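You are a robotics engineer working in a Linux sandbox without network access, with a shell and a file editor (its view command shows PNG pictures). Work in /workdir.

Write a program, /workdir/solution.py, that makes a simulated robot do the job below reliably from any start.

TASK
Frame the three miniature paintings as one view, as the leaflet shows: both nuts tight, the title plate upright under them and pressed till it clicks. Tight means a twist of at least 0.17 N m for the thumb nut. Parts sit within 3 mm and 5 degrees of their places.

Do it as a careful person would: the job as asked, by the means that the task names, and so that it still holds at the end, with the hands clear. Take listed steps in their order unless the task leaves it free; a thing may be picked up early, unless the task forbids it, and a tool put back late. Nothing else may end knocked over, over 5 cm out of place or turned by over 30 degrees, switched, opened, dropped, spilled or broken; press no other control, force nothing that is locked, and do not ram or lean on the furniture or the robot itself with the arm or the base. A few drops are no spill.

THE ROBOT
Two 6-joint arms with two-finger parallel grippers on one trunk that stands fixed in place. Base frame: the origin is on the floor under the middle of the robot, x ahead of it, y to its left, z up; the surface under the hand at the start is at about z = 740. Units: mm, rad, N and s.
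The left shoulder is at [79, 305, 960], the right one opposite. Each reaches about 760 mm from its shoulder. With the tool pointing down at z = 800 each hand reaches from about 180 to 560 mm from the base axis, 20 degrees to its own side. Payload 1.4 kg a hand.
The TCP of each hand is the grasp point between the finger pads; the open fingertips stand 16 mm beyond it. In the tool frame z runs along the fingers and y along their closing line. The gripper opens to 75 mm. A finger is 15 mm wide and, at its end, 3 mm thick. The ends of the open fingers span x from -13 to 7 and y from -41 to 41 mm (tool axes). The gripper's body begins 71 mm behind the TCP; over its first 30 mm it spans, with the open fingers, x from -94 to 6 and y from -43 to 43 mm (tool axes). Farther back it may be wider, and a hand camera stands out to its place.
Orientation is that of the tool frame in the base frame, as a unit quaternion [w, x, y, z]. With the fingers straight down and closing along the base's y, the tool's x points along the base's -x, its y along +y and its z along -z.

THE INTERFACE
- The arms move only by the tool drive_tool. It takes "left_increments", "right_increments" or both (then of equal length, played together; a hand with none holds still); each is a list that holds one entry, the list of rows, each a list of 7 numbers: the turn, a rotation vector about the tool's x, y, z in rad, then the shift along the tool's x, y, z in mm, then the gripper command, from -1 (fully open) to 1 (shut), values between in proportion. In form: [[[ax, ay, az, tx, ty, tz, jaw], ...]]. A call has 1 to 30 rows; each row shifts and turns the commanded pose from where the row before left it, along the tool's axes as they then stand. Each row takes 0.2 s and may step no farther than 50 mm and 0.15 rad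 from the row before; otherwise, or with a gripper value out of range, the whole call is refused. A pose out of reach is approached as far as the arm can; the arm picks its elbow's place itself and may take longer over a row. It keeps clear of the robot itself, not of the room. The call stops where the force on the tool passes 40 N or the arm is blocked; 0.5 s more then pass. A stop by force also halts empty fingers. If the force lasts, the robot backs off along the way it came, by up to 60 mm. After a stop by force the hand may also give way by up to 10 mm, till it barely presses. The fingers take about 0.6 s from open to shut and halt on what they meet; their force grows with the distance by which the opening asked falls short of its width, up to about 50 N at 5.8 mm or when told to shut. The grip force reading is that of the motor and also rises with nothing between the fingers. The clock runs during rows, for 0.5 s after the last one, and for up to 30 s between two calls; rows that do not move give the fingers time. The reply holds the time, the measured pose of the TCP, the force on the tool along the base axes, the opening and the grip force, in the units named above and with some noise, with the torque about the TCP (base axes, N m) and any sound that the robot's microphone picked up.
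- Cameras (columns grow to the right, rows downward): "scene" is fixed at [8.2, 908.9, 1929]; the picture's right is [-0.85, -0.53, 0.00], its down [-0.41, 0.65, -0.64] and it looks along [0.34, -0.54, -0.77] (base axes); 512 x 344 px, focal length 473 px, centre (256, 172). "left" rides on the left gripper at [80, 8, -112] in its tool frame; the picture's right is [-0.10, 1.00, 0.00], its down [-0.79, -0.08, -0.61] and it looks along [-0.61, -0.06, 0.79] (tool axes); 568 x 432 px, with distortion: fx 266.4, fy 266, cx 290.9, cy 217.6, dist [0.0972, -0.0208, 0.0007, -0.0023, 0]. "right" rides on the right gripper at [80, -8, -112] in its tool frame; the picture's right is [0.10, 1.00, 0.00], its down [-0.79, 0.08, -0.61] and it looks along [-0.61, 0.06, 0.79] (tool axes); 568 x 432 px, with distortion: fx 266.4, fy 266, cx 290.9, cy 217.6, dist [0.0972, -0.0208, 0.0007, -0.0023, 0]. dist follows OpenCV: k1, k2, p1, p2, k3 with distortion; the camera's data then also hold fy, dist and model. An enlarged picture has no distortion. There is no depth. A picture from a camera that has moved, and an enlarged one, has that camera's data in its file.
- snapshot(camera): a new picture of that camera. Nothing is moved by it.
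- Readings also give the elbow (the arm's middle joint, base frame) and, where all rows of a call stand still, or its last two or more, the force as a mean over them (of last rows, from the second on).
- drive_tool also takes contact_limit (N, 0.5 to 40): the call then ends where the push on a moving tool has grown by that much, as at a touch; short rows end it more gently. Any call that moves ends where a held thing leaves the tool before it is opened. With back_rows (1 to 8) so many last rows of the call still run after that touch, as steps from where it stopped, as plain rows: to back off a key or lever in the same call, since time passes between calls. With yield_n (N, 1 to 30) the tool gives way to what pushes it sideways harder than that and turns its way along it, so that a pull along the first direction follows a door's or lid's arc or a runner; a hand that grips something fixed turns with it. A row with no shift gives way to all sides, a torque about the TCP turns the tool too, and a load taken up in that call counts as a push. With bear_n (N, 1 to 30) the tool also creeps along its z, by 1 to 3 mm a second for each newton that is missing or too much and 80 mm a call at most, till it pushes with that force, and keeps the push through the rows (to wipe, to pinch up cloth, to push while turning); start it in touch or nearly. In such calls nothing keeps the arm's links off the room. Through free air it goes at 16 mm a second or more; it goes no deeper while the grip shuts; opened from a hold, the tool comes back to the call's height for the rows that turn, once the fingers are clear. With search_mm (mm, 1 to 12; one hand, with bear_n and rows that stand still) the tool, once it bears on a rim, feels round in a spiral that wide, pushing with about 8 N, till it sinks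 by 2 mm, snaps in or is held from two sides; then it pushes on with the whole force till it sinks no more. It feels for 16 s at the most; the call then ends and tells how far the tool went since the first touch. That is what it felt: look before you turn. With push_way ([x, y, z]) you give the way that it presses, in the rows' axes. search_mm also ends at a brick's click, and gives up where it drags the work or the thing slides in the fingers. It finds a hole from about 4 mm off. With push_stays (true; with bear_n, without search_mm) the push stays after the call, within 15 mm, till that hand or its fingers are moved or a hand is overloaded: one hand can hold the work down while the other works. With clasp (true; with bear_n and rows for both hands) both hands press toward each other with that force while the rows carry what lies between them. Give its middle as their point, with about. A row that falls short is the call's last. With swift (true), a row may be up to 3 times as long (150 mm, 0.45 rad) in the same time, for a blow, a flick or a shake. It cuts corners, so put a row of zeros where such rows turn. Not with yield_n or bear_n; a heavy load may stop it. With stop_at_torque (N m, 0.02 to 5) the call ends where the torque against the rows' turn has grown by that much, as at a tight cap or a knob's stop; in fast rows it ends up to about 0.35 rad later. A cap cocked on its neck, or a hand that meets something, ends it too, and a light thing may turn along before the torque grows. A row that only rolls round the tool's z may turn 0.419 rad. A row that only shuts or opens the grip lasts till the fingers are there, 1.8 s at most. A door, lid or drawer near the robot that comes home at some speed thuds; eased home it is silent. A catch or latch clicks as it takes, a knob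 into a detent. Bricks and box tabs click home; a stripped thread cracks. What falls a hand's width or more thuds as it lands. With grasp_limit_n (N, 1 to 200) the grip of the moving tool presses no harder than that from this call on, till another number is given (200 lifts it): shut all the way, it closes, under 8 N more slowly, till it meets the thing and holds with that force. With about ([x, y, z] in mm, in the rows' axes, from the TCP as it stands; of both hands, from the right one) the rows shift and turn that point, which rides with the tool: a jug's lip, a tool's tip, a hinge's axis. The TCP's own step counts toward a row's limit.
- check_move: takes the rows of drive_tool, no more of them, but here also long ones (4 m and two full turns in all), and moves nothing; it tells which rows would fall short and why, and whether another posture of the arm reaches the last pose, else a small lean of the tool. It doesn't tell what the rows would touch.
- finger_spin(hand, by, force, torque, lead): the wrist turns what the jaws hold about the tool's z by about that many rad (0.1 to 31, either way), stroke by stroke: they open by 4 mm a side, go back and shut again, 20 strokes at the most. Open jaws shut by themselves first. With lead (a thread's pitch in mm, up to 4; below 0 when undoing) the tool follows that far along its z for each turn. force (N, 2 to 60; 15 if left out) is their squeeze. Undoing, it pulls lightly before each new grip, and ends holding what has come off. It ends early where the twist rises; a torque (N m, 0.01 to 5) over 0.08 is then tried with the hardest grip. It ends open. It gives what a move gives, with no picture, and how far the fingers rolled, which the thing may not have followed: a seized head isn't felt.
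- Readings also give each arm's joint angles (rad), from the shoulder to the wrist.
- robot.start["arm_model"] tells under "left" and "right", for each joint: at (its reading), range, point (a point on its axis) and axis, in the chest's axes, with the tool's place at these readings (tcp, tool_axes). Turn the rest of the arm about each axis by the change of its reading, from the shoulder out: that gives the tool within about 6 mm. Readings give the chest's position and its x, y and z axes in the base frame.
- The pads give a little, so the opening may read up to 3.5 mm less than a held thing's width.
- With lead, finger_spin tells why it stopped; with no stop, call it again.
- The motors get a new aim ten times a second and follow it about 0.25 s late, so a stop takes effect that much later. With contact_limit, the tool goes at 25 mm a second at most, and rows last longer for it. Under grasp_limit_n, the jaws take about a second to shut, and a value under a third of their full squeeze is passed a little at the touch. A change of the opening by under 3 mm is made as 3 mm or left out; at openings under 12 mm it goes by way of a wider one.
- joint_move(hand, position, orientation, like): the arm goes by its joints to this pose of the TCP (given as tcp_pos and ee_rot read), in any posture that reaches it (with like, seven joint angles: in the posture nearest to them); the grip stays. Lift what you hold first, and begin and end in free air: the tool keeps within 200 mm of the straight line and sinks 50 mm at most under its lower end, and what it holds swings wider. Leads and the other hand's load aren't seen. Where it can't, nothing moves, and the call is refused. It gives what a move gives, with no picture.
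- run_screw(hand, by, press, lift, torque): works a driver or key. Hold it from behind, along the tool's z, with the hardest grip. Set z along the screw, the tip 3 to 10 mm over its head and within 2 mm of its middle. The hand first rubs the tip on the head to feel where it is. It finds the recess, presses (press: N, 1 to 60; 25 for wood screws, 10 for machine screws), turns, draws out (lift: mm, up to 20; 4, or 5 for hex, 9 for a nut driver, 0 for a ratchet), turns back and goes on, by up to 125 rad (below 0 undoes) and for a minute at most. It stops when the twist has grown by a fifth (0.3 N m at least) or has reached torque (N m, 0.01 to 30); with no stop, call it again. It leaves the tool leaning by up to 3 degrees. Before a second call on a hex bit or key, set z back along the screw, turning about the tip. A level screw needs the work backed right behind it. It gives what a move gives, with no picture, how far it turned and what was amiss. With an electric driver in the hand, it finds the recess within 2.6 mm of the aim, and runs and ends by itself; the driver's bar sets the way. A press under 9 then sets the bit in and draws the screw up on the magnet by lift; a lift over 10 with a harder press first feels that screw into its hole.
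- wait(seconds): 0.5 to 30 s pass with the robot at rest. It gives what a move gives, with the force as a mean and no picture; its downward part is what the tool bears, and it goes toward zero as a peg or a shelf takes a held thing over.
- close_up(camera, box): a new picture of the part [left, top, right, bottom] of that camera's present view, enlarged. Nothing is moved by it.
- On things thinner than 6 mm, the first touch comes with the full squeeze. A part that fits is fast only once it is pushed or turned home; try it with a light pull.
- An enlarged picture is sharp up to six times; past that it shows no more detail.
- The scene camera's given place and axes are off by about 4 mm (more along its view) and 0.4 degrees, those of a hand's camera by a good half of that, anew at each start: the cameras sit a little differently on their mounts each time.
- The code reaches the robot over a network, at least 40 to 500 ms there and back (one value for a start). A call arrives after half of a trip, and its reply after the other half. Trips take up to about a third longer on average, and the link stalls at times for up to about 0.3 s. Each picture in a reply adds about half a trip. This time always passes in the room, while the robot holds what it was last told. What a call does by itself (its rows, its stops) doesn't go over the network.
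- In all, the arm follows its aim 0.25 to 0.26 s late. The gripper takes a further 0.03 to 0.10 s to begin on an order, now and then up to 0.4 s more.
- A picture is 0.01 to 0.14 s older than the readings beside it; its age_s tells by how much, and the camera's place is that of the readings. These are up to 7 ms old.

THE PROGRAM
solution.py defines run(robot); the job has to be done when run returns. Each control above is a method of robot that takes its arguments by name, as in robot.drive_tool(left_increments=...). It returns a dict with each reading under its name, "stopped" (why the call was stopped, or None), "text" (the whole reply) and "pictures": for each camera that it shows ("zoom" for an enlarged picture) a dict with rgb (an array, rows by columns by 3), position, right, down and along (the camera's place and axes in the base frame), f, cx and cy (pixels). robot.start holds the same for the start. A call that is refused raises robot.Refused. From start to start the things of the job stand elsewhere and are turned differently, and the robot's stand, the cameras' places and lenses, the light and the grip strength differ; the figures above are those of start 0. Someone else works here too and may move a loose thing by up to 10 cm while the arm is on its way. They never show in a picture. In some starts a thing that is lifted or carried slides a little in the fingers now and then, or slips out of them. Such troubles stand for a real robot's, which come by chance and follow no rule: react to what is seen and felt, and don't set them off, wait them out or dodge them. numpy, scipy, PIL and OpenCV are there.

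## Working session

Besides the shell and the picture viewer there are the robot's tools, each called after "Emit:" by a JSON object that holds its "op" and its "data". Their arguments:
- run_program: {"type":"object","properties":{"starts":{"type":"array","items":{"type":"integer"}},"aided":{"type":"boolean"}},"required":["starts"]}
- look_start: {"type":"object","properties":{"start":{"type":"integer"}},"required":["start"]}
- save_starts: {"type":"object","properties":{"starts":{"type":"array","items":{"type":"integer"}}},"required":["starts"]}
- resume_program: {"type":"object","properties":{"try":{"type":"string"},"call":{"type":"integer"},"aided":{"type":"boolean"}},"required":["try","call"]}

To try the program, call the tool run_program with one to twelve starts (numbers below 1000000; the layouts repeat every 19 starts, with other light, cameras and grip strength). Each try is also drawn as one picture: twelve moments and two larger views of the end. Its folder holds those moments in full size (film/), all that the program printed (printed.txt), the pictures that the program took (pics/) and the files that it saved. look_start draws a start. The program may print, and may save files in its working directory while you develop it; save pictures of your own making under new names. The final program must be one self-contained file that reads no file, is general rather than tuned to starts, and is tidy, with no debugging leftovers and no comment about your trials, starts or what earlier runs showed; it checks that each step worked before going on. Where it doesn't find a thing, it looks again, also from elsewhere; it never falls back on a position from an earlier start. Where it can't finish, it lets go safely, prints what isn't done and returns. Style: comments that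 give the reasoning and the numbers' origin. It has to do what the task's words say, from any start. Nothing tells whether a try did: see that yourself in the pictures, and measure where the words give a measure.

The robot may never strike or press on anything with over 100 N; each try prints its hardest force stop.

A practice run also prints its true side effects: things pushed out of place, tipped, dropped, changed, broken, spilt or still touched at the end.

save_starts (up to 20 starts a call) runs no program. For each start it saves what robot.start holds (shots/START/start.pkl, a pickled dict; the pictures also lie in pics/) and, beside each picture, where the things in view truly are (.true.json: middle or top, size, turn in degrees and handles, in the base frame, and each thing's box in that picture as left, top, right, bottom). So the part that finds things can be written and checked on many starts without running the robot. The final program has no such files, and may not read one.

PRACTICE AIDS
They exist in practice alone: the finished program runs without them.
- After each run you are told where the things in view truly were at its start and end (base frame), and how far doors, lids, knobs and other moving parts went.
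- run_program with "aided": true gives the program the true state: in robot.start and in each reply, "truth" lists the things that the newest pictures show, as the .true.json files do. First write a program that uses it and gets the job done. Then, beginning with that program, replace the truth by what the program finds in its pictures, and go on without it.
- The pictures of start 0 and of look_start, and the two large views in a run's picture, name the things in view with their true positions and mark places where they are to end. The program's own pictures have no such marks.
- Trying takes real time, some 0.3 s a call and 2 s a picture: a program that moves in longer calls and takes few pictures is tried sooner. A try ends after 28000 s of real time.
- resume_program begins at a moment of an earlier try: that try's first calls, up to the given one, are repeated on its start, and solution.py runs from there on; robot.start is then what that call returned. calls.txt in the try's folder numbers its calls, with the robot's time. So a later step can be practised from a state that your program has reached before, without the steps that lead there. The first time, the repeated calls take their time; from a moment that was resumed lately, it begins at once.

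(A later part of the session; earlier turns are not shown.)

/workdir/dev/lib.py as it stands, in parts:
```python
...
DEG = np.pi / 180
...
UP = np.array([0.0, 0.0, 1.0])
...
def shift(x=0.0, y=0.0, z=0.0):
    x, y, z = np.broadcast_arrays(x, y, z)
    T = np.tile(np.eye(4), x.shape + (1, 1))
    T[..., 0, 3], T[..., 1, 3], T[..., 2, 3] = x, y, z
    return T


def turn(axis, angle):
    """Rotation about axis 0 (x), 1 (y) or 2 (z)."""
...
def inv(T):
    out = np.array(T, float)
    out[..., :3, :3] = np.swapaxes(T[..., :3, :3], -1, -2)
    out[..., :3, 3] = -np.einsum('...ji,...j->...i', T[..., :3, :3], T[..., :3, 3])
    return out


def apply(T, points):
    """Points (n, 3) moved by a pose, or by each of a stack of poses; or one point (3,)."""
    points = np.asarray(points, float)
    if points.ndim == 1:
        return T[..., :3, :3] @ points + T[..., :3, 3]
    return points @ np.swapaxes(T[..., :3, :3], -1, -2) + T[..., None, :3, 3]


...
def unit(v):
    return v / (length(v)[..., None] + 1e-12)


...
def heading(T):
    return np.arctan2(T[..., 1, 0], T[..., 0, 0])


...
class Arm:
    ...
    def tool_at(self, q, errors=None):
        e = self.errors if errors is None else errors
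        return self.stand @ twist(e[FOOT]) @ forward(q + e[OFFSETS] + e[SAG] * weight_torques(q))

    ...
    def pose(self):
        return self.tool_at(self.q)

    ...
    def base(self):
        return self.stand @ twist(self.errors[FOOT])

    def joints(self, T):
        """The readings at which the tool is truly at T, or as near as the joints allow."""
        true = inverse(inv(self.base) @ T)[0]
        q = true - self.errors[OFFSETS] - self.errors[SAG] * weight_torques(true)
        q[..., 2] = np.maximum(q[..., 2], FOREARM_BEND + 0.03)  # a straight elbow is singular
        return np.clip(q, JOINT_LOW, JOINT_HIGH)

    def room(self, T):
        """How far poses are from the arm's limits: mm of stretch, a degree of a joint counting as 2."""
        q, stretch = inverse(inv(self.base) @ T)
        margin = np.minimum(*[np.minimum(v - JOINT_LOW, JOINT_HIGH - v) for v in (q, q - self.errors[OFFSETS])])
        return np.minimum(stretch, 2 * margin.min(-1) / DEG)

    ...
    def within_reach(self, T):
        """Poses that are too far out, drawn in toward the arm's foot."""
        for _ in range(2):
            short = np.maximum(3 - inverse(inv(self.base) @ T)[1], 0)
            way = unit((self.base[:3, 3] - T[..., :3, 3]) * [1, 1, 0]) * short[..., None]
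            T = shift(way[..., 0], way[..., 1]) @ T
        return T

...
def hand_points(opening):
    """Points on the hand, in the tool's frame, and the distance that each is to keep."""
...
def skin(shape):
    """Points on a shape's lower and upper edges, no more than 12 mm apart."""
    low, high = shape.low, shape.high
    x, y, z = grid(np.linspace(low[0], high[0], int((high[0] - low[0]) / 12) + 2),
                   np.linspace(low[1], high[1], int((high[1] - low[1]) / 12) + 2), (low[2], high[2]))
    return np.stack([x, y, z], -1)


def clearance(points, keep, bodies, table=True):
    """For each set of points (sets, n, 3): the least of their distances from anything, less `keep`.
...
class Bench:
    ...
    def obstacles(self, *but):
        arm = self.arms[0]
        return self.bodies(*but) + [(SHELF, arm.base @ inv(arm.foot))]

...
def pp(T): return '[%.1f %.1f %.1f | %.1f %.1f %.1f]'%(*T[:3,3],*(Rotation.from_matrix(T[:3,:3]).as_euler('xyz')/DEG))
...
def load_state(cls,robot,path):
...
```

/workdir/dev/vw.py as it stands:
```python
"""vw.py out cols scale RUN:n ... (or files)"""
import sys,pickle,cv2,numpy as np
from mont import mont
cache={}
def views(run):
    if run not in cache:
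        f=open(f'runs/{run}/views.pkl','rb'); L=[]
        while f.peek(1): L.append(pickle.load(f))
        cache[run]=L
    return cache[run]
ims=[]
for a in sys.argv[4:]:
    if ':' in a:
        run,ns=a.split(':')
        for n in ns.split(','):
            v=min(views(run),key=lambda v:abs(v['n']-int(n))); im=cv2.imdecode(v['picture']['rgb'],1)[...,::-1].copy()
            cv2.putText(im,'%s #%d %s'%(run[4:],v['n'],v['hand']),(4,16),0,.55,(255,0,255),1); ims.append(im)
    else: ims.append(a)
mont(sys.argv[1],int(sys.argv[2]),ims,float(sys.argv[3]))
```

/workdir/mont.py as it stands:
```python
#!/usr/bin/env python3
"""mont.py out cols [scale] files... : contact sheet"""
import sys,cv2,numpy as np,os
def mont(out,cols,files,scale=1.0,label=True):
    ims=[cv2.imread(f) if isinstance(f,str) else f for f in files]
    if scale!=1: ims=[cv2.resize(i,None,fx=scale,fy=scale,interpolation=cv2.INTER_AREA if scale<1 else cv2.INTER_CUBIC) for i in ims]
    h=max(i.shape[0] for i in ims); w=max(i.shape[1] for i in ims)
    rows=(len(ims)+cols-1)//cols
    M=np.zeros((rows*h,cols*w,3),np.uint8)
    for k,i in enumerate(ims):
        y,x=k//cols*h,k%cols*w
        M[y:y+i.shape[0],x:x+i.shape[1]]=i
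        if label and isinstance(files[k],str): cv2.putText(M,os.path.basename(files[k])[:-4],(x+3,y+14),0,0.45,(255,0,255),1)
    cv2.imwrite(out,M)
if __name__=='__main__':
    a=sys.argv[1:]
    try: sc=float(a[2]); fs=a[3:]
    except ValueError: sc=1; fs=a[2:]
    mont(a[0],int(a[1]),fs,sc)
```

Emit:
{"op": "run_program", "data": {"starts": [40,46,50,38,45,48,58,59,61,64,70,74], "aided": true}}

```text
start 40: the program ran to its end; ended at 1332 s after 682 calls; force stops 0; side effects: none; picture: runs/035_start40/film.png
truly, at the start (base frame, mm): miniature painting middle [481.0, 230.0, 748.0], turned 11.0 degrees; miniature painting middle [700.0, -247.0, 748.0], turned 114.0 degrees; marked long frame rail middle [762.0, -480.0, 750.0], turned -93.0 degrees; long frame rail middle [734.0, 266.0, 750.0], turned -42.0 degrees; short frame rail middle [560.0, 195.0, 750.0], turned -100.0 degrees; short frame rail middle [446.0, -357.0, 750.0], turned 2.0 degrees; thumb nut middle [583.0, 369.0, 747.0], turned -173.0 degrees; thumb nut middle [576.0, 322.0, 747.0], turned 32.0 degrees; title plate middle [355.0, -464.0, 755.0], turned -67.0 degrees; plate rest middle [355.0, -464.0, 748.0], turned -67.0 degrees
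truly, at the end (base frame, mm): miniature painting middle [530.0, -25.0, 763.0], turned -90.0 degrees; miniature painting middle [529.0, -101.0, 763.0], turned -90.0 degrees; miniature painting middle [529.0, -177.0, 763.0], turned -90.0 degrees; marked long frame rail middle [475.0, -100.0, 765.0], turned 90.0 degrees; long frame rail middle [584.0, -101.0, 765.0], turned -90.0 degrees; short frame rail middle [531.0, 39.0, 765.0], turned 0.0 degrees; short frame rail middle [529.0, -241.0, 765.0], turned 0.0 degrees; thumb nut middle [530.0, 40.0, 782.0], turned 164.0 degrees; thumb nut middle [529.0, -240.0, 782.0], turned -128.0 degrees; title plate middle [475.0, -100.0, 774.0], turned -90.0 degrees; plate rest middle [353.0, -463.0, 748.0], turned -67.0 degrees
Setback: the left nut slipped out.
Done.

start 46: the program ran to its end; ended at 1171 s after 638 calls; force stops 0; side effects: none; picture: runs/035_start46/film.png
truly, at the start (base frame, mm): miniature painting middle [348.0, -10.0, 748.0], turned 94.0 degrees; miniature painting middle [351.0, -269.0, 748.0], turned -65.0 degrees; miniature painting middle [498.0, 444.0, 748.0], turned -86.0 degrees; marked long frame rail middle [669.0, -456.0, 750.0], turned -95.0 degrees; long frame rail middle [635.0, 344.0, 750.0], turned 99.0 degrees; short frame rail middle [766.0, 260.0, 750.0], turned -107.0 degrees; short frame rail middle [566.0, -373.0, 750.0], turned -97.0 degrees; thumb nut middle [559.0, 236.0, 747.0], turned -118.0 degrees; thumb nut middle [407.0, 358.0, 747.0], turned 2.0 degrees; title plate middle [487.0, -431.0, 755.0], turned -68.0 degrees; backing board middle [530.0, -50.0, 767.0], turned -90.0 degrees
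truly, at the end (base frame, mm): miniature painting middle [530.0, 26.0, 763.0], turned -90.0 degrees; miniature painting middle [530.0, -50.0, 763.0], turned -90.0 degrees; miniature painting middle [530.0, -125.0, 763.0], turned -90.0 degrees; marked long frame rail middle [476.0, -49.0, 765.0], turned 90.0 degrees; long frame rail middle [584.0, -49.0, 765.0], turned 90.0 degrees; short frame rail middle [530.0, 90.0, 765.0], turned -180.0 degrees; short frame rail middle [530.0, -190.0, 765.0], turned 0.0 degrees; thumb nut middle [530.0, -190.0, 782.0], turned 129.0 degrees; thumb nut middle [531.0, 90.0, 782.0], turned 45.0 degrees; title plate middle [476.0, -49.0, 774.0], turned -90.0 degrees; plate rest middle [486.0, -429.0, 748.0], turned -68.0 degrees
Done.

start 50: the program ran to its end; ended at 1383 s after 665 calls; force stops 0; side effects: none; picture: runs/035_start50/film.png
truly, at the start (base frame, mm): miniature painting middle [361.0, 202.0, 748.0], turned 139.0 degrees; miniature painting middle [376.0, -240.0, 748.0], turned -46.0 degrees; miniature painting middle [515.0, 79.0, 748.0], turned 87.0 degrees; marked long frame rail middle [730.0, -525.0, 750.0], turned -121.0 degrees; long frame rail middle [756.0, 267.0, 750.0], turned 113.0 degrees; short frame rail middle [603.0, 245.0, 750.0], turned 163.0 degrees; short frame rail middle [545.0, -405.0, 750.0], turned 88.0 degrees; thumb nut middle [511.0, 331.0, 747.0], turned 50.0 degrees; thumb nut middle [413.0, 345.0, 747.0], turned -32.0 degrees; title plate middle [537.0, -527.0, 755.0], turned -128.0 degrees; plate rest middle [537.0, -527.0, 748.0], turned -128.0 degrees
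truly, at the end (base frame, mm): miniature painting middle [531.0, -74.0, 763.0], turned -90.0 degrees; miniature painting middle [530.0, -150.0, 763.0], turned -90.0 degrees; miniature painting middle [530.0, -226.0, 763.0], turned -90.0 degrees; marked long frame rail middle [476.0, -150.0, 765.0], turned -90.0 degrees; long frame rail middle [584.0, -150.0, 765.0], turned -90.0 degrees; short frame rail middle [530.0, -10.0, 765.0], turned 180.0 degrees; short frame rail middle [530.0, -290.0, 765.0], turned 180.0 degrees; thumb nut middle [530.0, -290.0, 782.0], turned -131.0 degrees; thumb nut middle [531.0, -10.0, 782.0], turned -110.0 degrees; title plate middle [476.0, -150.0, 774.0], turned -90.0 degrees; plate rest middle [534.0, -524.0, 748.0], turned -128.0 degrees
Setback: the left arm was stopped: stopped in row 7 (left hand): the held thing left the tool; the commanded pose is now the measured one.
Done.

start 38: the program ran to its end; ended at 1653 s after 776 calls; force stops 0; side effects: none; picture: runs/035_start38/film.png
truly, at the start (base frame, mm): miniature painting middle [445.0, 426.0, 748.0], turned -34.0 degrees; miniature painting middle [363.0, -283.0, 748.0], turned 96.0 degrees; miniature painting middle [550.0, 333.0, 748.0], turned 69.0 degrees; marked long frame rail middle [751.0, -395.0, 750.0], turned 118.0 degrees; long frame rail middle [709.0, 356.0, 750.0], turned 92.0 degrees; short frame rail middle [418.0, 218.0, 750.0], turned -27.0 degrees; short frame rail middle [534.0, -269.0, 750.0], turned -13.0 degrees; thumb nut middle [583.0, 247.0, 747.0], turned 166.0 degrees; thumb nut middle [449.0, 526.0, 747.0], turned -96.0 degrees; title plate middle [570.0, -381.0, 755.0], turned -92.0 degrees; plate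 rest middle [570.0, -381.0, 748.0], turned -92.0 degrees
truly, at the end (base frame, mm): miniature painting middle [580.0, 76.0, 763.0], turned -91.0 degrees; miniature painting middle [580.0, 0.0, 763.0], turned -90.0 degrees; miniature painting middle [580.0, -76.0, 763.0], turned -90.0 degrees; marked long frame rail middle [526.0, 1.0, 765.0], turned -90.0 degrees; long frame rail middle [634.0, 0.0, 765.0], turned 90.0 degrees; short frame rail middle [581.0, 140.0, 765.0], turned 0.0 degrees; short frame rail middle [579.0, -140.0, 765.0], turned 0.0 degrees; thumb nut middle [580.0, -140.0, 782.0], turned 109.0 degrees; thumb nut middle [581.0, 140.0, 782.0], turned -96.0 degrees; title plate middle [526.0, 1.0, 774.0], turned -90.0 degrees; plate rest middle [544.0, -379.0, 748.0], turned -91.0 degrees
Setback: the fingers missed the plate.
Done.

start 45: the program ran to its end; ended at 1505 s after 687 calls; force stops 0; side effects: none; picture: runs/035_start45/film.png
truly, at the start (base frame, mm): miniature painting middle [341.0, -60.0, 748.0], turned -127.0 degrees; miniature painting middle [337.0, -261.0, 748.0], turned -37.0 degrees; miniature painting middle [383.0, 50.0, 748.0], turned -148.0 degrees; marked long frame rail middle [598.0, -677.0, 750.0], turned -62.0 degrees; long frame rail middle [679.0, 174.0, 750.0], turned 64.0 degrees; short frame rail middle [322.0, 144.0, 750.0], turned -5.0 degrees; short frame rail middle [531.0, -462.0, 750.0], turned 5.0 degrees; thumb nut middle [627.0, -79.0, 747.0], turned 29.0 degrees; thumb nut middle [515.0, 102.0, 747.0], turned -77.0 degrees; title plate middle [312.0, -541.0, 755.0], turned -74.0 degrees; backing board middle [480.0, -200.0, 767.0], turned -90.0 degrees;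 plate rest middle [312.0, -541.0, 748.0], turned -74.0 degrees; leaflet middle [795.0, -272.0, 873.0], turned -93.0 degrees
truly, at the end (base frame, mm): miniature painting middle [479.0, -124.0, 763.0], turned -90.0 degrees; miniature painting middle [479.0, -200.0, 763.0], turned 90.0 degrees; miniature painting middle [479.0, -276.0, 763.0], turned -90.0 degrees; marked long frame rail middle [425.0, -200.0, 765.0], turned 90.0 degrees; long frame rail middle [533.0, -200.0, 765.0], turned 90.0 degrees; short frame rail middle [479.0, -60.0, 765.0], turned 0.0 degrees; short frame rail middle [479.0, -340.0, 765.0], turned 0.0 degrees; thumb nut middle [479.0, -340.0, 782.0], turned 75.0 degrees; thumb nut middle [480.0, -60.0, 782.0], turned -13.0 degrees; title plate middle [425.0, -200.0, 774.0], turned -90.0 degrees; plate rest middle [311.0, -539.0, 748.0], turned -74.0 degrees
Done.

start 48: the program ran to its end; ended at 941 s after 516 calls; force stops 0; side effects: none; picture: runs/035_start48/film.png
truly, at the start (base frame, mm): miniature painting middle [512.0, 320.0, 748.0], turned 44.0 degrees; miniature painting middle [350.0, -286.0, 748.0], turned 121.0 degrees; miniature painting middle [526.0, 169.0, 748.0], turned -25.0 degrees; marked long frame rail middle [596.0, -544.0, 750.0], turned 162.0 degrees; long frame rail middle [612.0, 56.0, 750.0], turned 92.0 degrees; short frame rail middle [413.0, 440.0, 750.0], turned -62.0 degrees; short frame rail middle [651.0, -308.0, 750.0], turned 69.0 degrees; thumb nut middle [617.0, 259.0, 747.0], turned -53.0 degrees; thumb nut middle [504.0, 438.0, 747.0], turned 81.0 degrees; title plate middle [452.0, -303.0, 755.0], turned -90.0 degrees; plate rest middle [452.0, -303.0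, 748.0], turned -90.0 degrees; backing board middle [480.0, -50.0, 767.0], turned -90.0 degrees
truly, at the end (base frame, mm): miniature painting middle [480.0, 26.0, 763.0], turned -90.0 degrees; miniature painting middle [480.0, -50.0, 763.0], turned -90.0 degrees; marked long frame rail middle [426.0, -49.0, 765.0], turned -90.0 degrees; long frame rail middle [534.0, -50.0, 765.0], turned 90.0 degrees; short frame rail middle [481.0, 90.0, 765.0], turned 0.0 degrees; thumb nut middle [479.0, -190.0, 782.0], turned 149.0 degrees; thumb nut middle [481.0, 90.0, 782.0], turned 39.0 degrees; title plate middle [426.0, -49.0, 774.0], turned -90.0 degrees; plate rest middle [449.0, -303.0, 748.0], turned -90.0 degrees
Setback: the yellow painting slipped out.
Done.

start 58: the program ran to its end; ended at 1183 s after 583 calls; force stops 0; side effects: none; picture: runs/035_start58/film.png
truly, at the start (base frame, mm): miniature painting middle [496.0, 177.0, 748.0], turned 128.0 degrees; miniature painting middle [329.0, -387.0, 748.0], turned -122.0 degrees; miniature painting middle [286.0, 35.0, 748.0], turned 93.0 degrees; marked long frame rail middle [636.0, -600.0, 750.0], turned 165.0 degrees; long frame rail middle [581.0, 272.0, 750.0], turned 92.0 degrees; short frame rail middle [784.0, 187.0, 750.0], turned 116.0 degrees; short frame rail middle [702.0, -459.0, 750.0], turned -129.0 degrees; thumb nut middle [462.0, 383.0, 747.0], turned -116.0 degrees; thumb nut middle [563.0, 66.0, 747.0], turned -12.0 degrees; title plate middle [511.0, -467.0, 755.0], turned -85.0 degrees; plate rest middle [511.0, -467.0, 748.0], turned -85.0 degrees; backing board middle [480.0, -150.0, 767.0], turned -90.0 degrees
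truly, at the end (base frame, mm): miniature painting middle [480.0, -74.0, 763.0], turned -90.0 degrees; miniature painting middle [480.0, -150.0, 763.0], turned -90.0 degrees; miniature painting middle [480.0, -226.0, 763.0], turned -91.0 degrees; marked long frame rail middle [426.0, -151.0, 765.0], turned -90.0 degrees; long frame rail middle [534.0, -150.0, 765.0], turned 90.0 degrees; short frame rail middle [480.0, -10.0, 765.0], turned 180.0 degrees; short frame rail middle [479.0, -290.0, 765.0], turned 180.0 degrees; thumb nut middle [481.0, -10.0, 782.0], turned -80.0 degrees; thumb nut middle [479.0, -290.0, 782.0], turned 21.0 degrees; title plate middle [426.0, -151.0, 774.0], turned -90.0 degrees; plate rest middle [508.0, -467.0, 748.0], turned -85.0 degrees
Done.

start 59: the program ran to its end; ended at 843 s after 339 calls; force stops 0; side effects: none; picture: runs/035_start59/film.png
truly, at the start (base frame, mm): miniature painting middle [481.0, 230.0, 748.0], turned 11.0 degrees; miniature painting middle [700.0, -247.0, 748.0], turned 114.0 degrees; miniature painting middle [320.0, 52.0, 748.0], turned -130.0 degrees; marked long frame rail middle [762.0, -480.0, 750.0], turned -93.0 degrees; long frame rail middle [734.0, 266.0, 750.0], turned -42.0 degrees; short frame rail middle [560.0, 195.0, 750.0], turned -100.0 degrees; short frame rail middle [446.0, -357.0, 750.0], turned 2.0 degrees; thumb nut middle [583.0, 369.0, 747.0], turned -173.0 degrees; thumb nut middle [576.0, 322.0, 747.0], turned 32.0 degrees; title plate middle [355.0, -464.0, 755.0], turned -67.0 degrees; plate rest middle [355.0, -464.0, 748.0], turned -67.0 degrees
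truly, at the end (base frame, mm): miniature painting middle [531.0, -25.0, 763.0], turned -90.0 degrees; miniature painting middle [531.0, -101.0, 763.0], turned -90.0 degrees; miniature painting middle [530.0, -177.0, 763.0], turned -90.0 degrees; marked long frame rail middle [762.0, -480.0, 750.0], turned -94.0 degrees; long frame rail middle [585.0, -101.0, 765.0], turned -90.0 degrees; short frame rail middle [560.0, 195.0, 750.0], turned -100.0 degrees; short frame rail middle [446.0, -357.0, 750.0], turned 2.0 degrees; title plate middle [355.0, -464.0, 755.0], turned -67.0 degrees; plate rest middle [355.0, -464.0, 748.0], turned -67.0 degrees
Setback: the marked rail cannot be gripped where it lies.
Setback: the marked rail cannot be gripped where it lies.
Setback: the marked rail cannot be gripped where it lies.
Setback: the marked rail cannot be gripped where it lies.
Setback: the marked rail cannot be gripped where it lies.
Setback: the marked rail cannot be gripped where it lies.
Setback: the marked rail cannot be gripped where it lies.
GAVE UP the marked rail cannot be gripped where it lies

start 61: the program ran to its end; ended at 1164 s after 633 calls; force stops 0; side effects: none; picture: runs/035_start61/film.png
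truly, at the start (base frame, mm): miniature painting middle [557.0, 217.0, 748.0], turned -175.0 degrees; miniature painting middle [400.0, -404.0, 748.0], turned -108.0 degrees; miniature painting middle [486.0, 53.0, 748.0], turned -2.0 degrees; marked long frame rail middle [756.0, -561.0, 750.0], turned -106.0 degrees; long frame rail middle [461.0, 297.0, 750.0], turned -174.0 degrees; short frame rail middle [310.0, 208.0, 750.0], turned 33.0 degrees; short frame rail middle [275.0, -400.0, 750.0], turned 52.0 degrees; thumb nut middle [584.0, 86.0, 747.0], turned 3.0 degrees; thumb nut middle [472.0, -5.0, 747.0], turned -85.0 degrees; title plate middle [513.0, -594.0, 755.0], turned -63.0 degrees; backing board middle [530.0, -200.0, 767.0], turned -90.0 degrees
truly, at the end (base frame, mm): miniature painting middle [530.0, -125.0, 763.0], turned -90.0 degrees; miniature painting middle [530.0, -200.0, 763.0], turned -90.0 degrees; miniature painting middle [530.0, -276.0, 763.0], turned -90.0 degrees; marked long frame rail middle [476.0, -201.0, 765.0], turned 90.0 degrees; long frame rail middle [584.0, -201.0, 765.0], turned -90.0 degrees; short frame rail middle [530.0, -60.0, 765.0], turned 180.0 degrees; short frame rail middle [529.0, -341.0, 765.0], turned 0.0 degrees; thumb nut middle [530.0, -61.0, 782.0], turned 18.0 degrees; thumb nut middle [530.0, -341.0, 782.0], turned -82.0 degrees; title plate middle [476.0, -201.0, 774.0], turned -90.0 degrees; plate rest middle [512.0, -592.0, 748.0], turned -63.0 degrees
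Done.

start 64: the program ran to its end; ended at 929 s after 519 calls; force stops 0; side effects: none; picture: runs/035_start64/film.png
truly, at the start (base frame, mm): miniature painting middle [341.0, -60.0, 748.0], turned -127.0 degrees; miniature painting middle [337.0, -261.0, 748.0], turned -37.0 degrees; miniature painting middle [383.0, 50.0, 748.0], turned -148.0 degrees; marked long frame rail middle [598.0, -677.0, 750.0], turned -62.0 degrees; long frame rail middle [679.0, 174.0, 750.0], turned 64.0 degrees; short frame rail middle [322.0, 144.0, 750.0], turned -5.0 degrees; short frame rail middle [531.0, -462.0, 750.0], turned 5.0 degrees; thumb nut middle [627.0, -79.0, 747.0], turned 29.0 degrees; thumb nut middle [515.0, 102.0, 747.0], turned -77.0 degrees; title plate middle [312.0, -541.0, 755.0], turned -74.0 degrees; backing board middle [480.0, -200.0, 767.0], turned -90.0 degrees; plate rest middle [312.0, -541.0, 748.0], turned -74.0 degrees
truly, at the end (base frame, mm): miniature painting middle [480.0, -124.0, 763.0], turned -90.0 degrees; miniature painting middle [480.0, -200.0, 763.0], turned -90.0 degrees; miniature painting middle [480.0, -276.0, 763.0], turned -90.0 degrees; marked long frame rail middle [426.0, -200.0, 765.0], turned 90.0 degrees; long frame rail middle [534.0, -200.0, 765.0], turned -90.0 degrees; short frame rail middle [480.0, -60.0, 765.0], turned 0.0 degrees; short frame rail middle [480.0, -340.0, 765.0], turned 0.0 degrees; thumb nut middle [480.0, -340.0, 782.0], turned 86.0 degrees; thumb nut middle [480.0, -60.0, 782.0], turned -20.0 degrees; title plate middle [426.0, -200.0, 774.0], turned -89.0 degrees; plate rest middle [310.0, -540.0, 748.0], turned -75.0 degrees
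Done.

start 70: the program ran to its end; ended at 1192 s after 594 calls; force stops 0; side effects: none; picture: runs/035_start70/film.png
truly, at the start (base frame, mm): miniature painting middle [487.0, 291.0, 748.0], turned -164.0 degrees; miniature painting middle [280.0, -267.0, 748.0], turned -52.0 degrees; miniature painting middle [229.0, 33.0, 748.0], turned -125.0 degrees; marked long frame rail middle [553.0, -666.0, 750.0], turned -78.0 degrees; long frame rail middle [586.0, 124.0, 750.0], turned -85.0 degrees; short frame rail middle [514.0, 74.0, 750.0], turned -84.0 degrees; short frame rail middle [289.0, -550.0, 750.0], turned -120.0 degrees; thumb nut middle [348.0, -154.0, 747.0], turned 23.0 degrees; thumb nut middle [384.0, 24.0, 747.0], turned -121.0 degrees; title plate middle [427.0, -492.0, 755.0], turned -93.0 degrees; plate rest middle [427.0, -492.0, 748.0], turned -93.0 degrees; backing board middle [480.0, -200.0, 767.0], turned -90.0 degrees
truly, at the end (base frame, mm): miniature painting middle [480.0, -125.0, 763.0], turned -90.0 degrees; miniature painting middle [480.0, -201.0, 763.0], turned -90.0 degrees; miniature painting middle [479.0, -277.0, 763.0], turned -90.0 degrees; marked long frame rail middle [426.0, -200.0, 765.0], turned 90.0 degrees; long frame rail middle [534.0, -201.0, 765.0], turned -90.0 degrees; short frame rail middle [480.0, -61.0, 765.0], turned 0.0 degrees; short frame rail middle [479.0, -341.0, 765.0], turned 0.0 degrees; thumb nut middle [479.0, -340.0, 782.0], turned 12.0 degrees; thumb nut middle [481.0, -60.0, 782.0], turned -124.0 degrees; title plate middle [426.0, -200.0, 774.0], turned -90.0 degrees; plate rest middle [425.0, -491.0, 748.0], turned -93.0 degrees
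Setback: the plain rail cannot be brought over its place.
Done.

start 74: the program ran to its end; ended at 309 s after 173 calls; force stops 0; side effects: tr green is still touched; picture: runs/035_start74/film.png
truly, at the start (base frame, mm): miniature painting middle [530.0, 231.0, 748.0], turned 144.0 degrees; miniature painting middle [704.0, -375.0, 748.0], turned -145.0 degrees; miniature painting middle [728.0, 360.0, 748.0], turned 178.0 degrees; marked long frame rail middle [545.0, -342.0, 750.0], turned -101.0 degrees; long frame rail middle [535.0, 457.0, 750.0], turned -92.0 degrees; short frame rail middle [384.0, 240.0, 750.0], turned 27.0 degrees; short frame rail middle [312.0, -275.0, 750.0], turned -82.0 degrees; thumb nut middle [467.0, 328.0, 747.0], turned 87.0 degrees; thumb nut middle [419.0, 402.0, 747.0], turned -41.0 degrees; title plate middle [455.0, -307.0, 755.0], turned -97.0 degrees; plate rest middle [455.0, -307.0, 748.0], turned -97.0 degrees; backing board middle [480.0, 0.0, 767.0], turned -90.0 degrees
truly, at the end (base frame, mm): miniature painting middle [480.0, 76.0, 763.0], turned -90.0 degrees; miniature painting middle [480.0, 0.0, 763.0], turned -90.0 degrees; miniature painting middle [679.0, 346.0, 800.0], turned 177.0 degrees; marked long frame rail middle [545.0, -342.0, 750.0], turned -101.0 degrees; long frame rail middle [535.0, 457.0, 750.0], turned -92.0 degrees; short frame rail middle [384.0, 240.0, 750.0], turned 27.0 degrees; short frame rail middle [312.0, -275.0, 750.0], turned -82.0 degrees; thumb nut middle [467.0, 328.0, 747.0], turned 87.0 degrees; thumb nut middle [419.0, 402.0, 747.0], turned -41.0 degrees; title plate middle [455.0, -307.0, 755.0], turned -97.0 degrees; leaflet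 middle [711.0, 29.0, 873.0], turned -89.0 degrees; backing board middle [480.0, 0.0, 767.0], turned -90.0 degrees; plate rest middle [455.0, -307.0, 748.0], turned -97.0 degrees
Setback: no free way for the left arm.
Setback: no free way for the left arm.
Setback: no free way for the left arm.
Setback: no free way for the left arm.
Setback: no free way for the left arm.
Setback: no free way for the left arm.
Setback: no free way for the left arm.
Setback: no free way for the left arm.
Setback: no free way for the left arm.
Setback: no free way for the left arm.
Setback: no free way for the left arm.
Setback: no free way for the left arm.
Setback: no free way for the left arm.
Setback: no free way for the left arm.
GAVE UP no free way for the left arm
```

```bash
cd /workdir; echo 45; grep -n "find\|upright\|=====\|SETBACK\|PLAN\|look \|LIE" runs/035_start45/log.txt | head -50 | cut -c1-170; echo 59; sed -n '/===== marked/,$p' runs/035_start59/log.txt | head -40 | cut -c1-200; grep "find" runs/035_start59/log.txt; echo 74;  sed -n '/===== green/,$p' runs/035_start74/log.txt | head -30 | cut -c1-200
```

```text
45
42: 156 #42 find plain rail 0.68 [-372.8 195.5 -1.2 | 0.0 -0.1 154.9]
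43: 159 #42 find marked rail 0.59 [475.0 117.4 -0.5 | -0.0 0.3 27.8]
44: 161 #42 find plate 0.61 [340.1 -169.2 -0.3 | -0.1 0.1 15.1]
45: 162 #42 find yellow painting 0.57 [-140.9 -138.4 0.2 | 0.1 0.2 142.6]
46: 162 #42 find blue painting 0.63 [60.9 -143.4 -0.9 | 0.1 -0.1 53.0]
47: 163 #42 find green painting 0.75 [-249.6 -96.8 -1.1 | -0.0 0.0 -58.1]
48: 164 #42 find left rail 0.70 [261.1 49.7 -0.5 | 0.0 0.2 95.1]
49: 166 #42 find right rail 0.67 [-343.9 -157.5 -0.3 | 0.0 0.0 84.7]
50: 166 #42 find left nut 0.67 [-302.6 33.2 0.2 | -0.0 -0.0 0.4]
51: 166 #42 find right nut 0.64 [-124.1 146.0 1.2 | 0.1 -0.2 3.0]
54: 166 #42 ===== yellow painting
55: 167 #42 PLAN yellow painting ('right', True, '0.1', '[-1.0 0.0 20.0 | 180.0 0.0 -0.0]', '[-76.0 0.0 14.8 | 0.0 0.0 0.0]')
58: 189 #45 look yellow painting 0.50 89 [1.8 1.7 -0.2 | -0.3 0.1 0.3]
92: 287 #76 upright 0.41676023394750317
94: 287 #76 ===== blue painting
95: 288 #76 PLAN blue painting ('right', True, '0.0', '[-1.0 0.0 20.0 | 180.0 0.0 -0.0]', '[0.0 0.0 14.8 | 0.0 0.0 0.0]')
97: 295 #78 look blue painting 0.61 109 [1.4 2.9 0.2 | -0.4 -0.4 -0.3]
130: 391 #107 upright -0.4137778701579894
132: 391 #107 ===== green painting
133: 392 #107 PLAN green painting ('right', True, '0.1', '[11.9 -0.0 20.6 | 180.0 5.0 -0.0]', '[76.0 0.0 14.8 | 0.0 0.0 0.0]')
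135: 401 #109 look green painting 0.61 159 [0.7 -1.1 -0.7 | 0.5 0.2 0.3]
171: 503 #142 upright 0.2598431268721059
173: 503 #142 ===== plain rail
174: 507 #142 PLAN plain rail ('left', False, '8.8', '[-62.5 4.0 22.3 | -154.6 18.2 -171.6]', '[-120.0 -140.0 0.1 | 0.0 0.0 0.0]')
178: 526 #145 look plain rail 0.66 85 [-2.4 -3.0 -1.8 | -0.2 0.3 -0.4]
185: 564 #155 LIE plain rail 0.73 [-404.8 131.8 -3.4 | 0.5 -0.1 -25.6] tilt 0 TRUE [ 1. -1.  3.] yaw 154.0 tilt 0 0.84(1.15,0) 0.84(1.15,1) 0.83(1.15,1) 0.82(1.15,0) 0.81
189: 566 #155 PLAN plain rail ('right', True, '3.9', '[110.7 -1.2 21.5 | -169.6 39.5 6.7]', '[0.0 54.0 14.8 | 0.0 0.0 0.0]')
192: 591 #158 look plain rail 0.61 119 [2.5 -2.1 -0.8 | -0.2 -0.2 -0.2]
238: 707 #200 upright 0
240: 707 #200 ===== marked rail
241: 711 #200 PLAN marked rail ('right', True, '0.8', '[-89.1 0.0 21.5 | 180.0 30.0 180.0]', '[0.0 -54.0 14.8 | 0.0 0.0 180.0]')
243: 718 #202 look marked rail 0.57 135 [0.9 -2.6 -0.3 | -0.1 -0.1 -0.1]
285: 808 #241 upright 0
287: 808 #241 ===== left rail
288: 809 #241 PLAN left rail ('right', True, '0.7', '[15.5 0.0 21.5 | 180.0 20.0 180.0]', '[-140.0 0.0 14.8 | 0.0 0.0 90.0]')
290: 813 #243 look left rail 0.75 160 [-1.0 -1.5 -0.3 | -0.1 0.5 0.5]
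330: 897 #280 upright 0
332: 897 #280 ===== right rail
333: 897 #280 PLAN right rail ('right', True, '0.1', '[-0.8 0.0 21.0 | 180.0 10.0 180.0]', '[140.0 0.0 14.8 | 0.0 0.0 90.0]')
335: 901 #282 look right rail 0.71 143 [0.8 -1.6 -0.3 | -0.0 -0.2 -0.2]
368: 984 #312 upright 0
370: 984 #312 ===== left nut
371: 984 #312 PLAN left nut ('right', True, '2.1', '[3.5 -3.5 20.7 | 180.0 35.0 -45.0]', '[-140.0 0.0 40.8 | 0.0 0.0 81.0]')
373: 990 #314 look left nut 0.59 137 [3.2 -1.2 -0.3 | -0.1 -0.7 -1.9]
508:1580 #455 upright 0
510:1580 #455 ===== right nut
511:1580 #455 PLAN right nut ('right', True, '2.1', '[1.3 -4.7 20.7 | 180.0 35.0 -75.0]', '[140.0 0.0 40.8 | 0.0 0.0 75.0]')
513:1587 #457 look right nut 0.50 111 [5.1 -1.2 -0.1 | -0.4 -0.4 2.2]
679:2428 #629 upright 0
681:2428 #629 ===== plate
59
 860 #272 ===== marked rail
 863 #272 PLAN marked rail None
 864 #272 DRAG marked rail right 5.8 [  -9.9 -161.7    0. ]
 864 #272 route 0 0 28.0
 868 #273 route 0 0 1.9
 872 #275 look marked rail 0.51 102 [0.8 -5.3 -0.7 | 0.1 -0.4 0.1]
 872 #275 route 0 0 1.9
 879 #277 likely 0.62 [376.3 229.3 0.0 | 0.0 0.0 175.3]
 879 #277 route 0 0 28.0
 884 #279 route 0 0 28.0
 902 #281 LIE marked rail 0.87 [380.5 235.7 -7.0 | -0.3 -0.5 176.7] tilt 1 TRUE [-2. -5.  7.] yaw -4.0 tilt 0 0.94(1.08,1) 0.93(1.08,1) 0.91(1.08,1) 0.91(1.08,1) 0.86(1.00,1)
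 902 #281 likely 0.20 [218.8 214.3 0.0 | 0.0 0.0 10.6]
 902 #281 likely 0.19 [403.8 456.8 0.0 | 0.0 0.0 178.0]
 902 #281 labels [ nan 0.32]
 904 #281 PLAN marked rail None
 904 #281 SETBACK the marked rail cannot be gripped where it lies 
 904 #281 STATE setback
 913 #284 route 0 0 28.0
 917 #286 likely 0.60 [375.5 228.2 0.0 | 0.0 0.0 175.3]
 917 #286 route 0 0 28.0
 922 #288 route 0 0 28.0
 938 #290 LIE marked rail 0.84 [380.8 235.4 -7.0 | 0.2 0.4 -3.7] tilt 0 TRUE [-2. -4.  7.] yaw -4.0 tilt 0 0.91(1.08,1) 0.91(1.08,1) 0.91(1.08,1) 0.91(1.08,1) 0.86(1.00,1)
 938 #290 likely 0.20 [215.5 215.7 0.0 | 0.0 0.0 8.0]
 938 #290 likely 0.19 [408.0 458.2 0.0 | 0.0 0.0 178.0]
 938 #290 labels [ nan 0.32]
 941 #290 PLAN marked rail None
 941 #290 SETBACK the marked rail cannot be gripped where it lies 
 941 #290 STATE setback
 952 #293 route 0 0 28.0
 956 #295 likely 0.55 [373.3 230.4 0.0 | 0.0 0.0 175.3]
 956 #295 route 0 0 28.0
 961 #297 route 0 0 28.0
 981 #299 LIE marked rail 0.87 [380.5 235.9 -6.8 | -0.4 -0.5 176.7] tilt 1 TRUE [-2. -5.  7.] yaw -4.0 tilt 0 0.94(1.08,1) 0.93(1.08,1) 0.92(1.08,1) 0.92(1.08,1) 0.87(1.00,1)
 981 #299 likely 0.18 [215.8 217.9 0.0 | 0.0 0.0 8.0]
 981 #299 likely 0.17 [420.8 460.4 0.0 | 0.0 0.0 178.0]
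 981 #299 labels [ nan 0.32]
 983 #299 PLAN marked rail None
 983 #299 SETBACK the marked rail cannot be gripped where it lies 
 983 #299 STATE setback
 994 #302 route 0 0 28.0
 145 #42 find plain rail 0.48 [-367.5 203.4 -1.4 | 0.0 0.0 48.2]
 152 #42 find marked rail 0.44 [374.1 226.1 -0.5 | 0.0 -0.1 176.4]
 155 #42 find plate 0.70 [364.2 -177.2 0.3 | 0.0 0.0 22.2]
 158 #42 find yellow painting 0.50 [-329.5 -49.8 0.2 | 0.1 -0.0 101.1]
 159 #42 find blue painting 0.71 [147.9 167.8 -0.6 | -0.3 0.0 24.1]
 164 #42 find green painting 0.73 [-152.1 -209.1 0.8 | 0.0 0.1 -40.6]
 167 #42 find left rail 0.65 [-294.7 32.3 0.0 | -0.0 -0.1 169.5]
 170 #42 find right rail 0.49 [256.7 -86.1 -0.3 | 0.0 0.1 91.8]
 171 #42 find left nut 0.56 [-421.4 47.6 -0.0 | -0.1 0.0 0.3]
 171 #42 find right nut 0.55 [-468.4 54.4 0.0 | -0.1 0.0 -0.0]
 248 #67 find plain rail 0.50 [-367.5 203.4 -1.4 | 0.0 0.0 48.2]
 251 #67 find marked rail 0.42 [376.3 226.8 -1.2 | 0.0 -0.0 176.5]
 252 #67 find plate 0.64 [364.2 -177.2 0.3 | 0.0 0.0 22.2]
 254 #67 find yellow painting 0.59 [-329.5 -49.8 0.2 | 0.1 -0.0 101.1]
 254 #67 find blue painting 0.71 [147.9 167.8 -0.6 | -0.3 0.0 24.1]
 255 #67 find green painting 0.73 [-152.1 -209.1 0.8 | 0.0 0.1 -40.6]
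 257 #67 find left rail 0.66 [-294.7 32.3 0.0 | -0.0 -0.1 169.5]
 260 #67 find right rail 0.54 [257.3 -84.6 -0.5 | -0.0 0.2 92.0]
 260 #67 find left nut 0.59 [-420.8 45.8 0.1 | -0.2 -0.0 1.7]
 261 #67 find right nut 0.56 [-467.7 53.5 -0.0 | -0.2 -0.0 -1.2]
74
 451 #137 ===== green painting
 453 #137 PLAN green painting ('left', False, '4.8', '[7.0 -0.0 19.8 | 180.0 50.0 -0.0]', '[60.0 -165.0 1.8 | 0.0 -3.0 -140.0]')
 453 #137 route 0 0 6.6
 459 #138 route 0 0 4.6
 465 #140 look green painting 0.46 124 [3.7 0.3 -0.7 | 0.3 -0.5 0.2]
 467 #141 arrive [-0.48  1.09  6.69] 1.2
 468 #142 arrive [-1.88 -1.28 -2.78] 2.3
 470 #143 arrive [ 1.29 -0.28 -0.67] 1.3
 474 #145 gripped green painting 49.0 [-1.33  1.13 -0.08]
 479 #147 held 0.63 83 0 [-4.5 0.0 -3.3 | -0.4 -1.5 0.3]
 479 #147 route 130 220 -6.0
 479 #147 SETBACK no free way for the left arm 
 479 #147 STATE setback
 486 #149 route 130 220 -6.0
 486 #149 SETBACK no free way for the left arm 
 486 #149 STATE setback
 493 #151 route 130 220 -6.0
 493 #151 SETBACK no free way for the left arm 
 493 #151 STATE setback
 500 #153 route 130 220 -6.0
 500 #153 SETBACK no free way for the left arm 
 500 #153 STATE setback
 506 #155 route 130 220 -6.0
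 506 #155 SETBACK no free way for the left arm 
 506 #155 STATE setback
 511 #157 route 130 220 -6.0
 511 #157 SETBACK no free way for the left arm 
 511 #157 STATE setback
 518 #159 route 130 220 -6.0
 518 #159 SETBACK no free way for the left arm 
```

```bash
cd /workdir; export OMP_NUM_THREADS=1 OPENBLAS_NUM_THREADS=1; cat > /tmp/t3.py <<'E'
import sys,glob; sys.path.insert(0,'/workdir/dev')
from lib import *
import lib,os
os.chdir('/tmp')
class R: start=None
b=load_state(Job,R(),sorted(glob.glob('/workdir/runs/035_start74/state/*setback.pkl'))[0]); os.chdir('/workdir')
a=b.arms[0]; t,G=a.load; print(pp(a.pose),pp(a.pose@inv(G)),a.q/DEG,'leaflet',pp(b.leaflet),'base',pp(a.base))
to=shift(60,-165,1.8+45)@turn(2,-140*DEG)@turn(1,-3*DEG); goal=a.within_reach(to@G); print(a.joints(goal)/DEG,a.room(goal)); bodies=b.obstacles(t)
arm=a
q = np.array([arm.q, arm.joints(goal)])
frames = arm.tool_at(np.linspace(*q, int(abs(q[1] - q[0]).max() / 0.06) + 3))
points, keep = hand_points(max(arm.opening, arm.jaw))
thing, grasp = arm.load
extra = apply(inv(grasp), skin(thing.shape))
points, keep = np.vstack([points, extra]), np.r_[keep, np.full(len(extra), 2.0)]
frames = frames @ inv(grasp)
frames[1:-1, :3, :3] = turn(2, heading(frames[1:-1]))[:, :3, :3]
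frames[:, 2, 3] = np.linspace(frames[0, 2, 3], frames[-1, 2, 3], len(frames))
tools = frames[[0] * 6 + list(range(len(frames))) + [-1] * 6] @ grasp
share = np.r_[np.arange(6) / 6, np.ones(len(frames)), np.arange(6)[::-1] / 6][:, None]
inward = unit((arm.base[:3, 3] - tools[:, :3, 3]) * [1, 1, 0])
for lift, pull in sorted(itertools.product((0, 20, 45, 80, 130), (0, 40, 90, 150, 220)), key=lambda v: 2.5 * v[0] + v[1]):
    path = arm.joints(arm.within_reach(shift(*(share * (lift * UP + pull * inward)).T) @ tools))
    path[[0, -1]] = q
    places = apply(arm.tool_at(path), points)
    gap = clearance(places, keep, bodies); k=gap.argmin()
    print(lift,pull,'%.1f'%gap.min(),k,len(gap),'%.2f'%abs(np.diff(path, axis=0)).max(),[i for i,B in enumerate(bodies) if clearance(places[k:k+1],keep,[B])[0]<0],pp(arm.tool_at(path[k])))
E
./py /tmp/t3.py; ./py dev/vw.py /tmp/m.png 3 1 runs/035_start45/fits/078_blue_painting.jpg runs/035_start45/fits/0[89]*held_blue*.jpg runs/035_start45/fits/107_seated*.jpg
```

```text
[-357.9 233.7 68.4 | -178.8 48.4 -90.9] [-357.3 243.2 45.1 | 0.3 -3.1 -91.5] [ 7.12 68.11 48.42 15.48 -7.65 -0.37] leaflet [-26.7 136.2 -0.3 | 0.1 0.1 1.3] base [-297.1 -423.1 222.8 | -0.1 -0.6 89.5]
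[-54.68  24.1  132.03 -24.3    2.09   8.72] 84.55531545208959
0 0 -70.0 12 39 0.19 [1] [-204.1 195.1 68.2 | -179.3 51.5 -102.4]
0 40 -45.5 11 39 0.14 [1] [-232.7 165.0 68.2 | -179.3 51.5 -100.6]
20 0 -62.2 12 39 0.20 [1] [-204.1 195.1 88.2 | -179.3 51.5 -102.4]
0 90 -32.6 32 39 0.17 [11] [-20.6 -223.7 70.1 | -179.3 48.5 -139.8]
20 40 -36.1 11 39 0.14 [1] [-232.7 165.0 88.2 | -179.3 51.5 -100.6]
45 0 -51.8 12 39 0.21 [1] [-204.1 195.1 113.2 | -179.3 51.5 -102.4]
20 90 -52.6 32 39 0.17 [11] [-20.6 -223.7 90.1 | -179.3 48.5 -139.8]
0 150 -62.8 32 39 0.26 [11] [-69.3 -258.8 70.1 | -179.3 48.5 -139.8]
45 40 -35.2 32 39 0.14 [11] [19.9 -194.4 115.0 | -179.3 48.5 -139.8]
20 150 -65.9 32 39 0.26 [11] [-69.3 -258.8 90.1 | -179.3 48.5 -139.8]
80 0 -41.3 11 39 0.26 [1] [-228.3 204.8 148.2 | -179.3 51.5 -100.6]
45 90 -54.8 33 39 0.16 [11] [-8.4 -214.9 107.6 | -179.3 48.5 -139.8]
0 220 -72.8 31 39 0.37 [11] [-81.9 -258.0 108.6 | -177.7 58.7 -136.6]
80 40 -35.8 32 39 0.15 [11] [19.9 -194.4 150.1 | -179.3 48.5 -139.8]
45 150 -62.6 34 39 0.26 [11] [-28.7 -229.5 100.1 | -179.3 48.5 -139.8]
20 220 -75.2 33 39 0.36 [11] [-96.3 -278.3 86.7 | -179.3 48.5 -139.8]
80 90 -56.7 33 39 0.16 [11] [-8.4 -214.9 136.7 | -179.3 48.5 -139.8]
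130 0 -23.8 10 39 0.28 [1] [-253.3 213.1 198.1 | -179.3 51.5 -98.7]
45 220 -63.0 34 39 0.36 [11] [-66.6 -256.8 100.1 | -179.3 48.5 -139.8]
80 150 -61.9 31 39 0.25 [11] [-67.1 -243.2 149.5 | -179.3 51.5 -137.9]
130 40 -28.5 33 39 0.18 [11] [25.4 -190.5 178.4 | -179.3 48.5 -139.8]
130 90 -47.6 34 39 0.15 [11] [3.7 -206.1 156.7 | -179.3 48.5 -139.8]
80 220 -62.6 31 39 0.35 [11] [-122.2 -286.3 149.5 | -179.3 51.5 -137.9]
130 150 -55.5 35 39 0.24 [11] [-8.4 -214.9 135.1 | -179.3 48.5 -139.8]
130 220 -55.8 35 39 0.35 [11] [-36.8 -235.4 135.1 | -179.3 48.5 -139.8]
```

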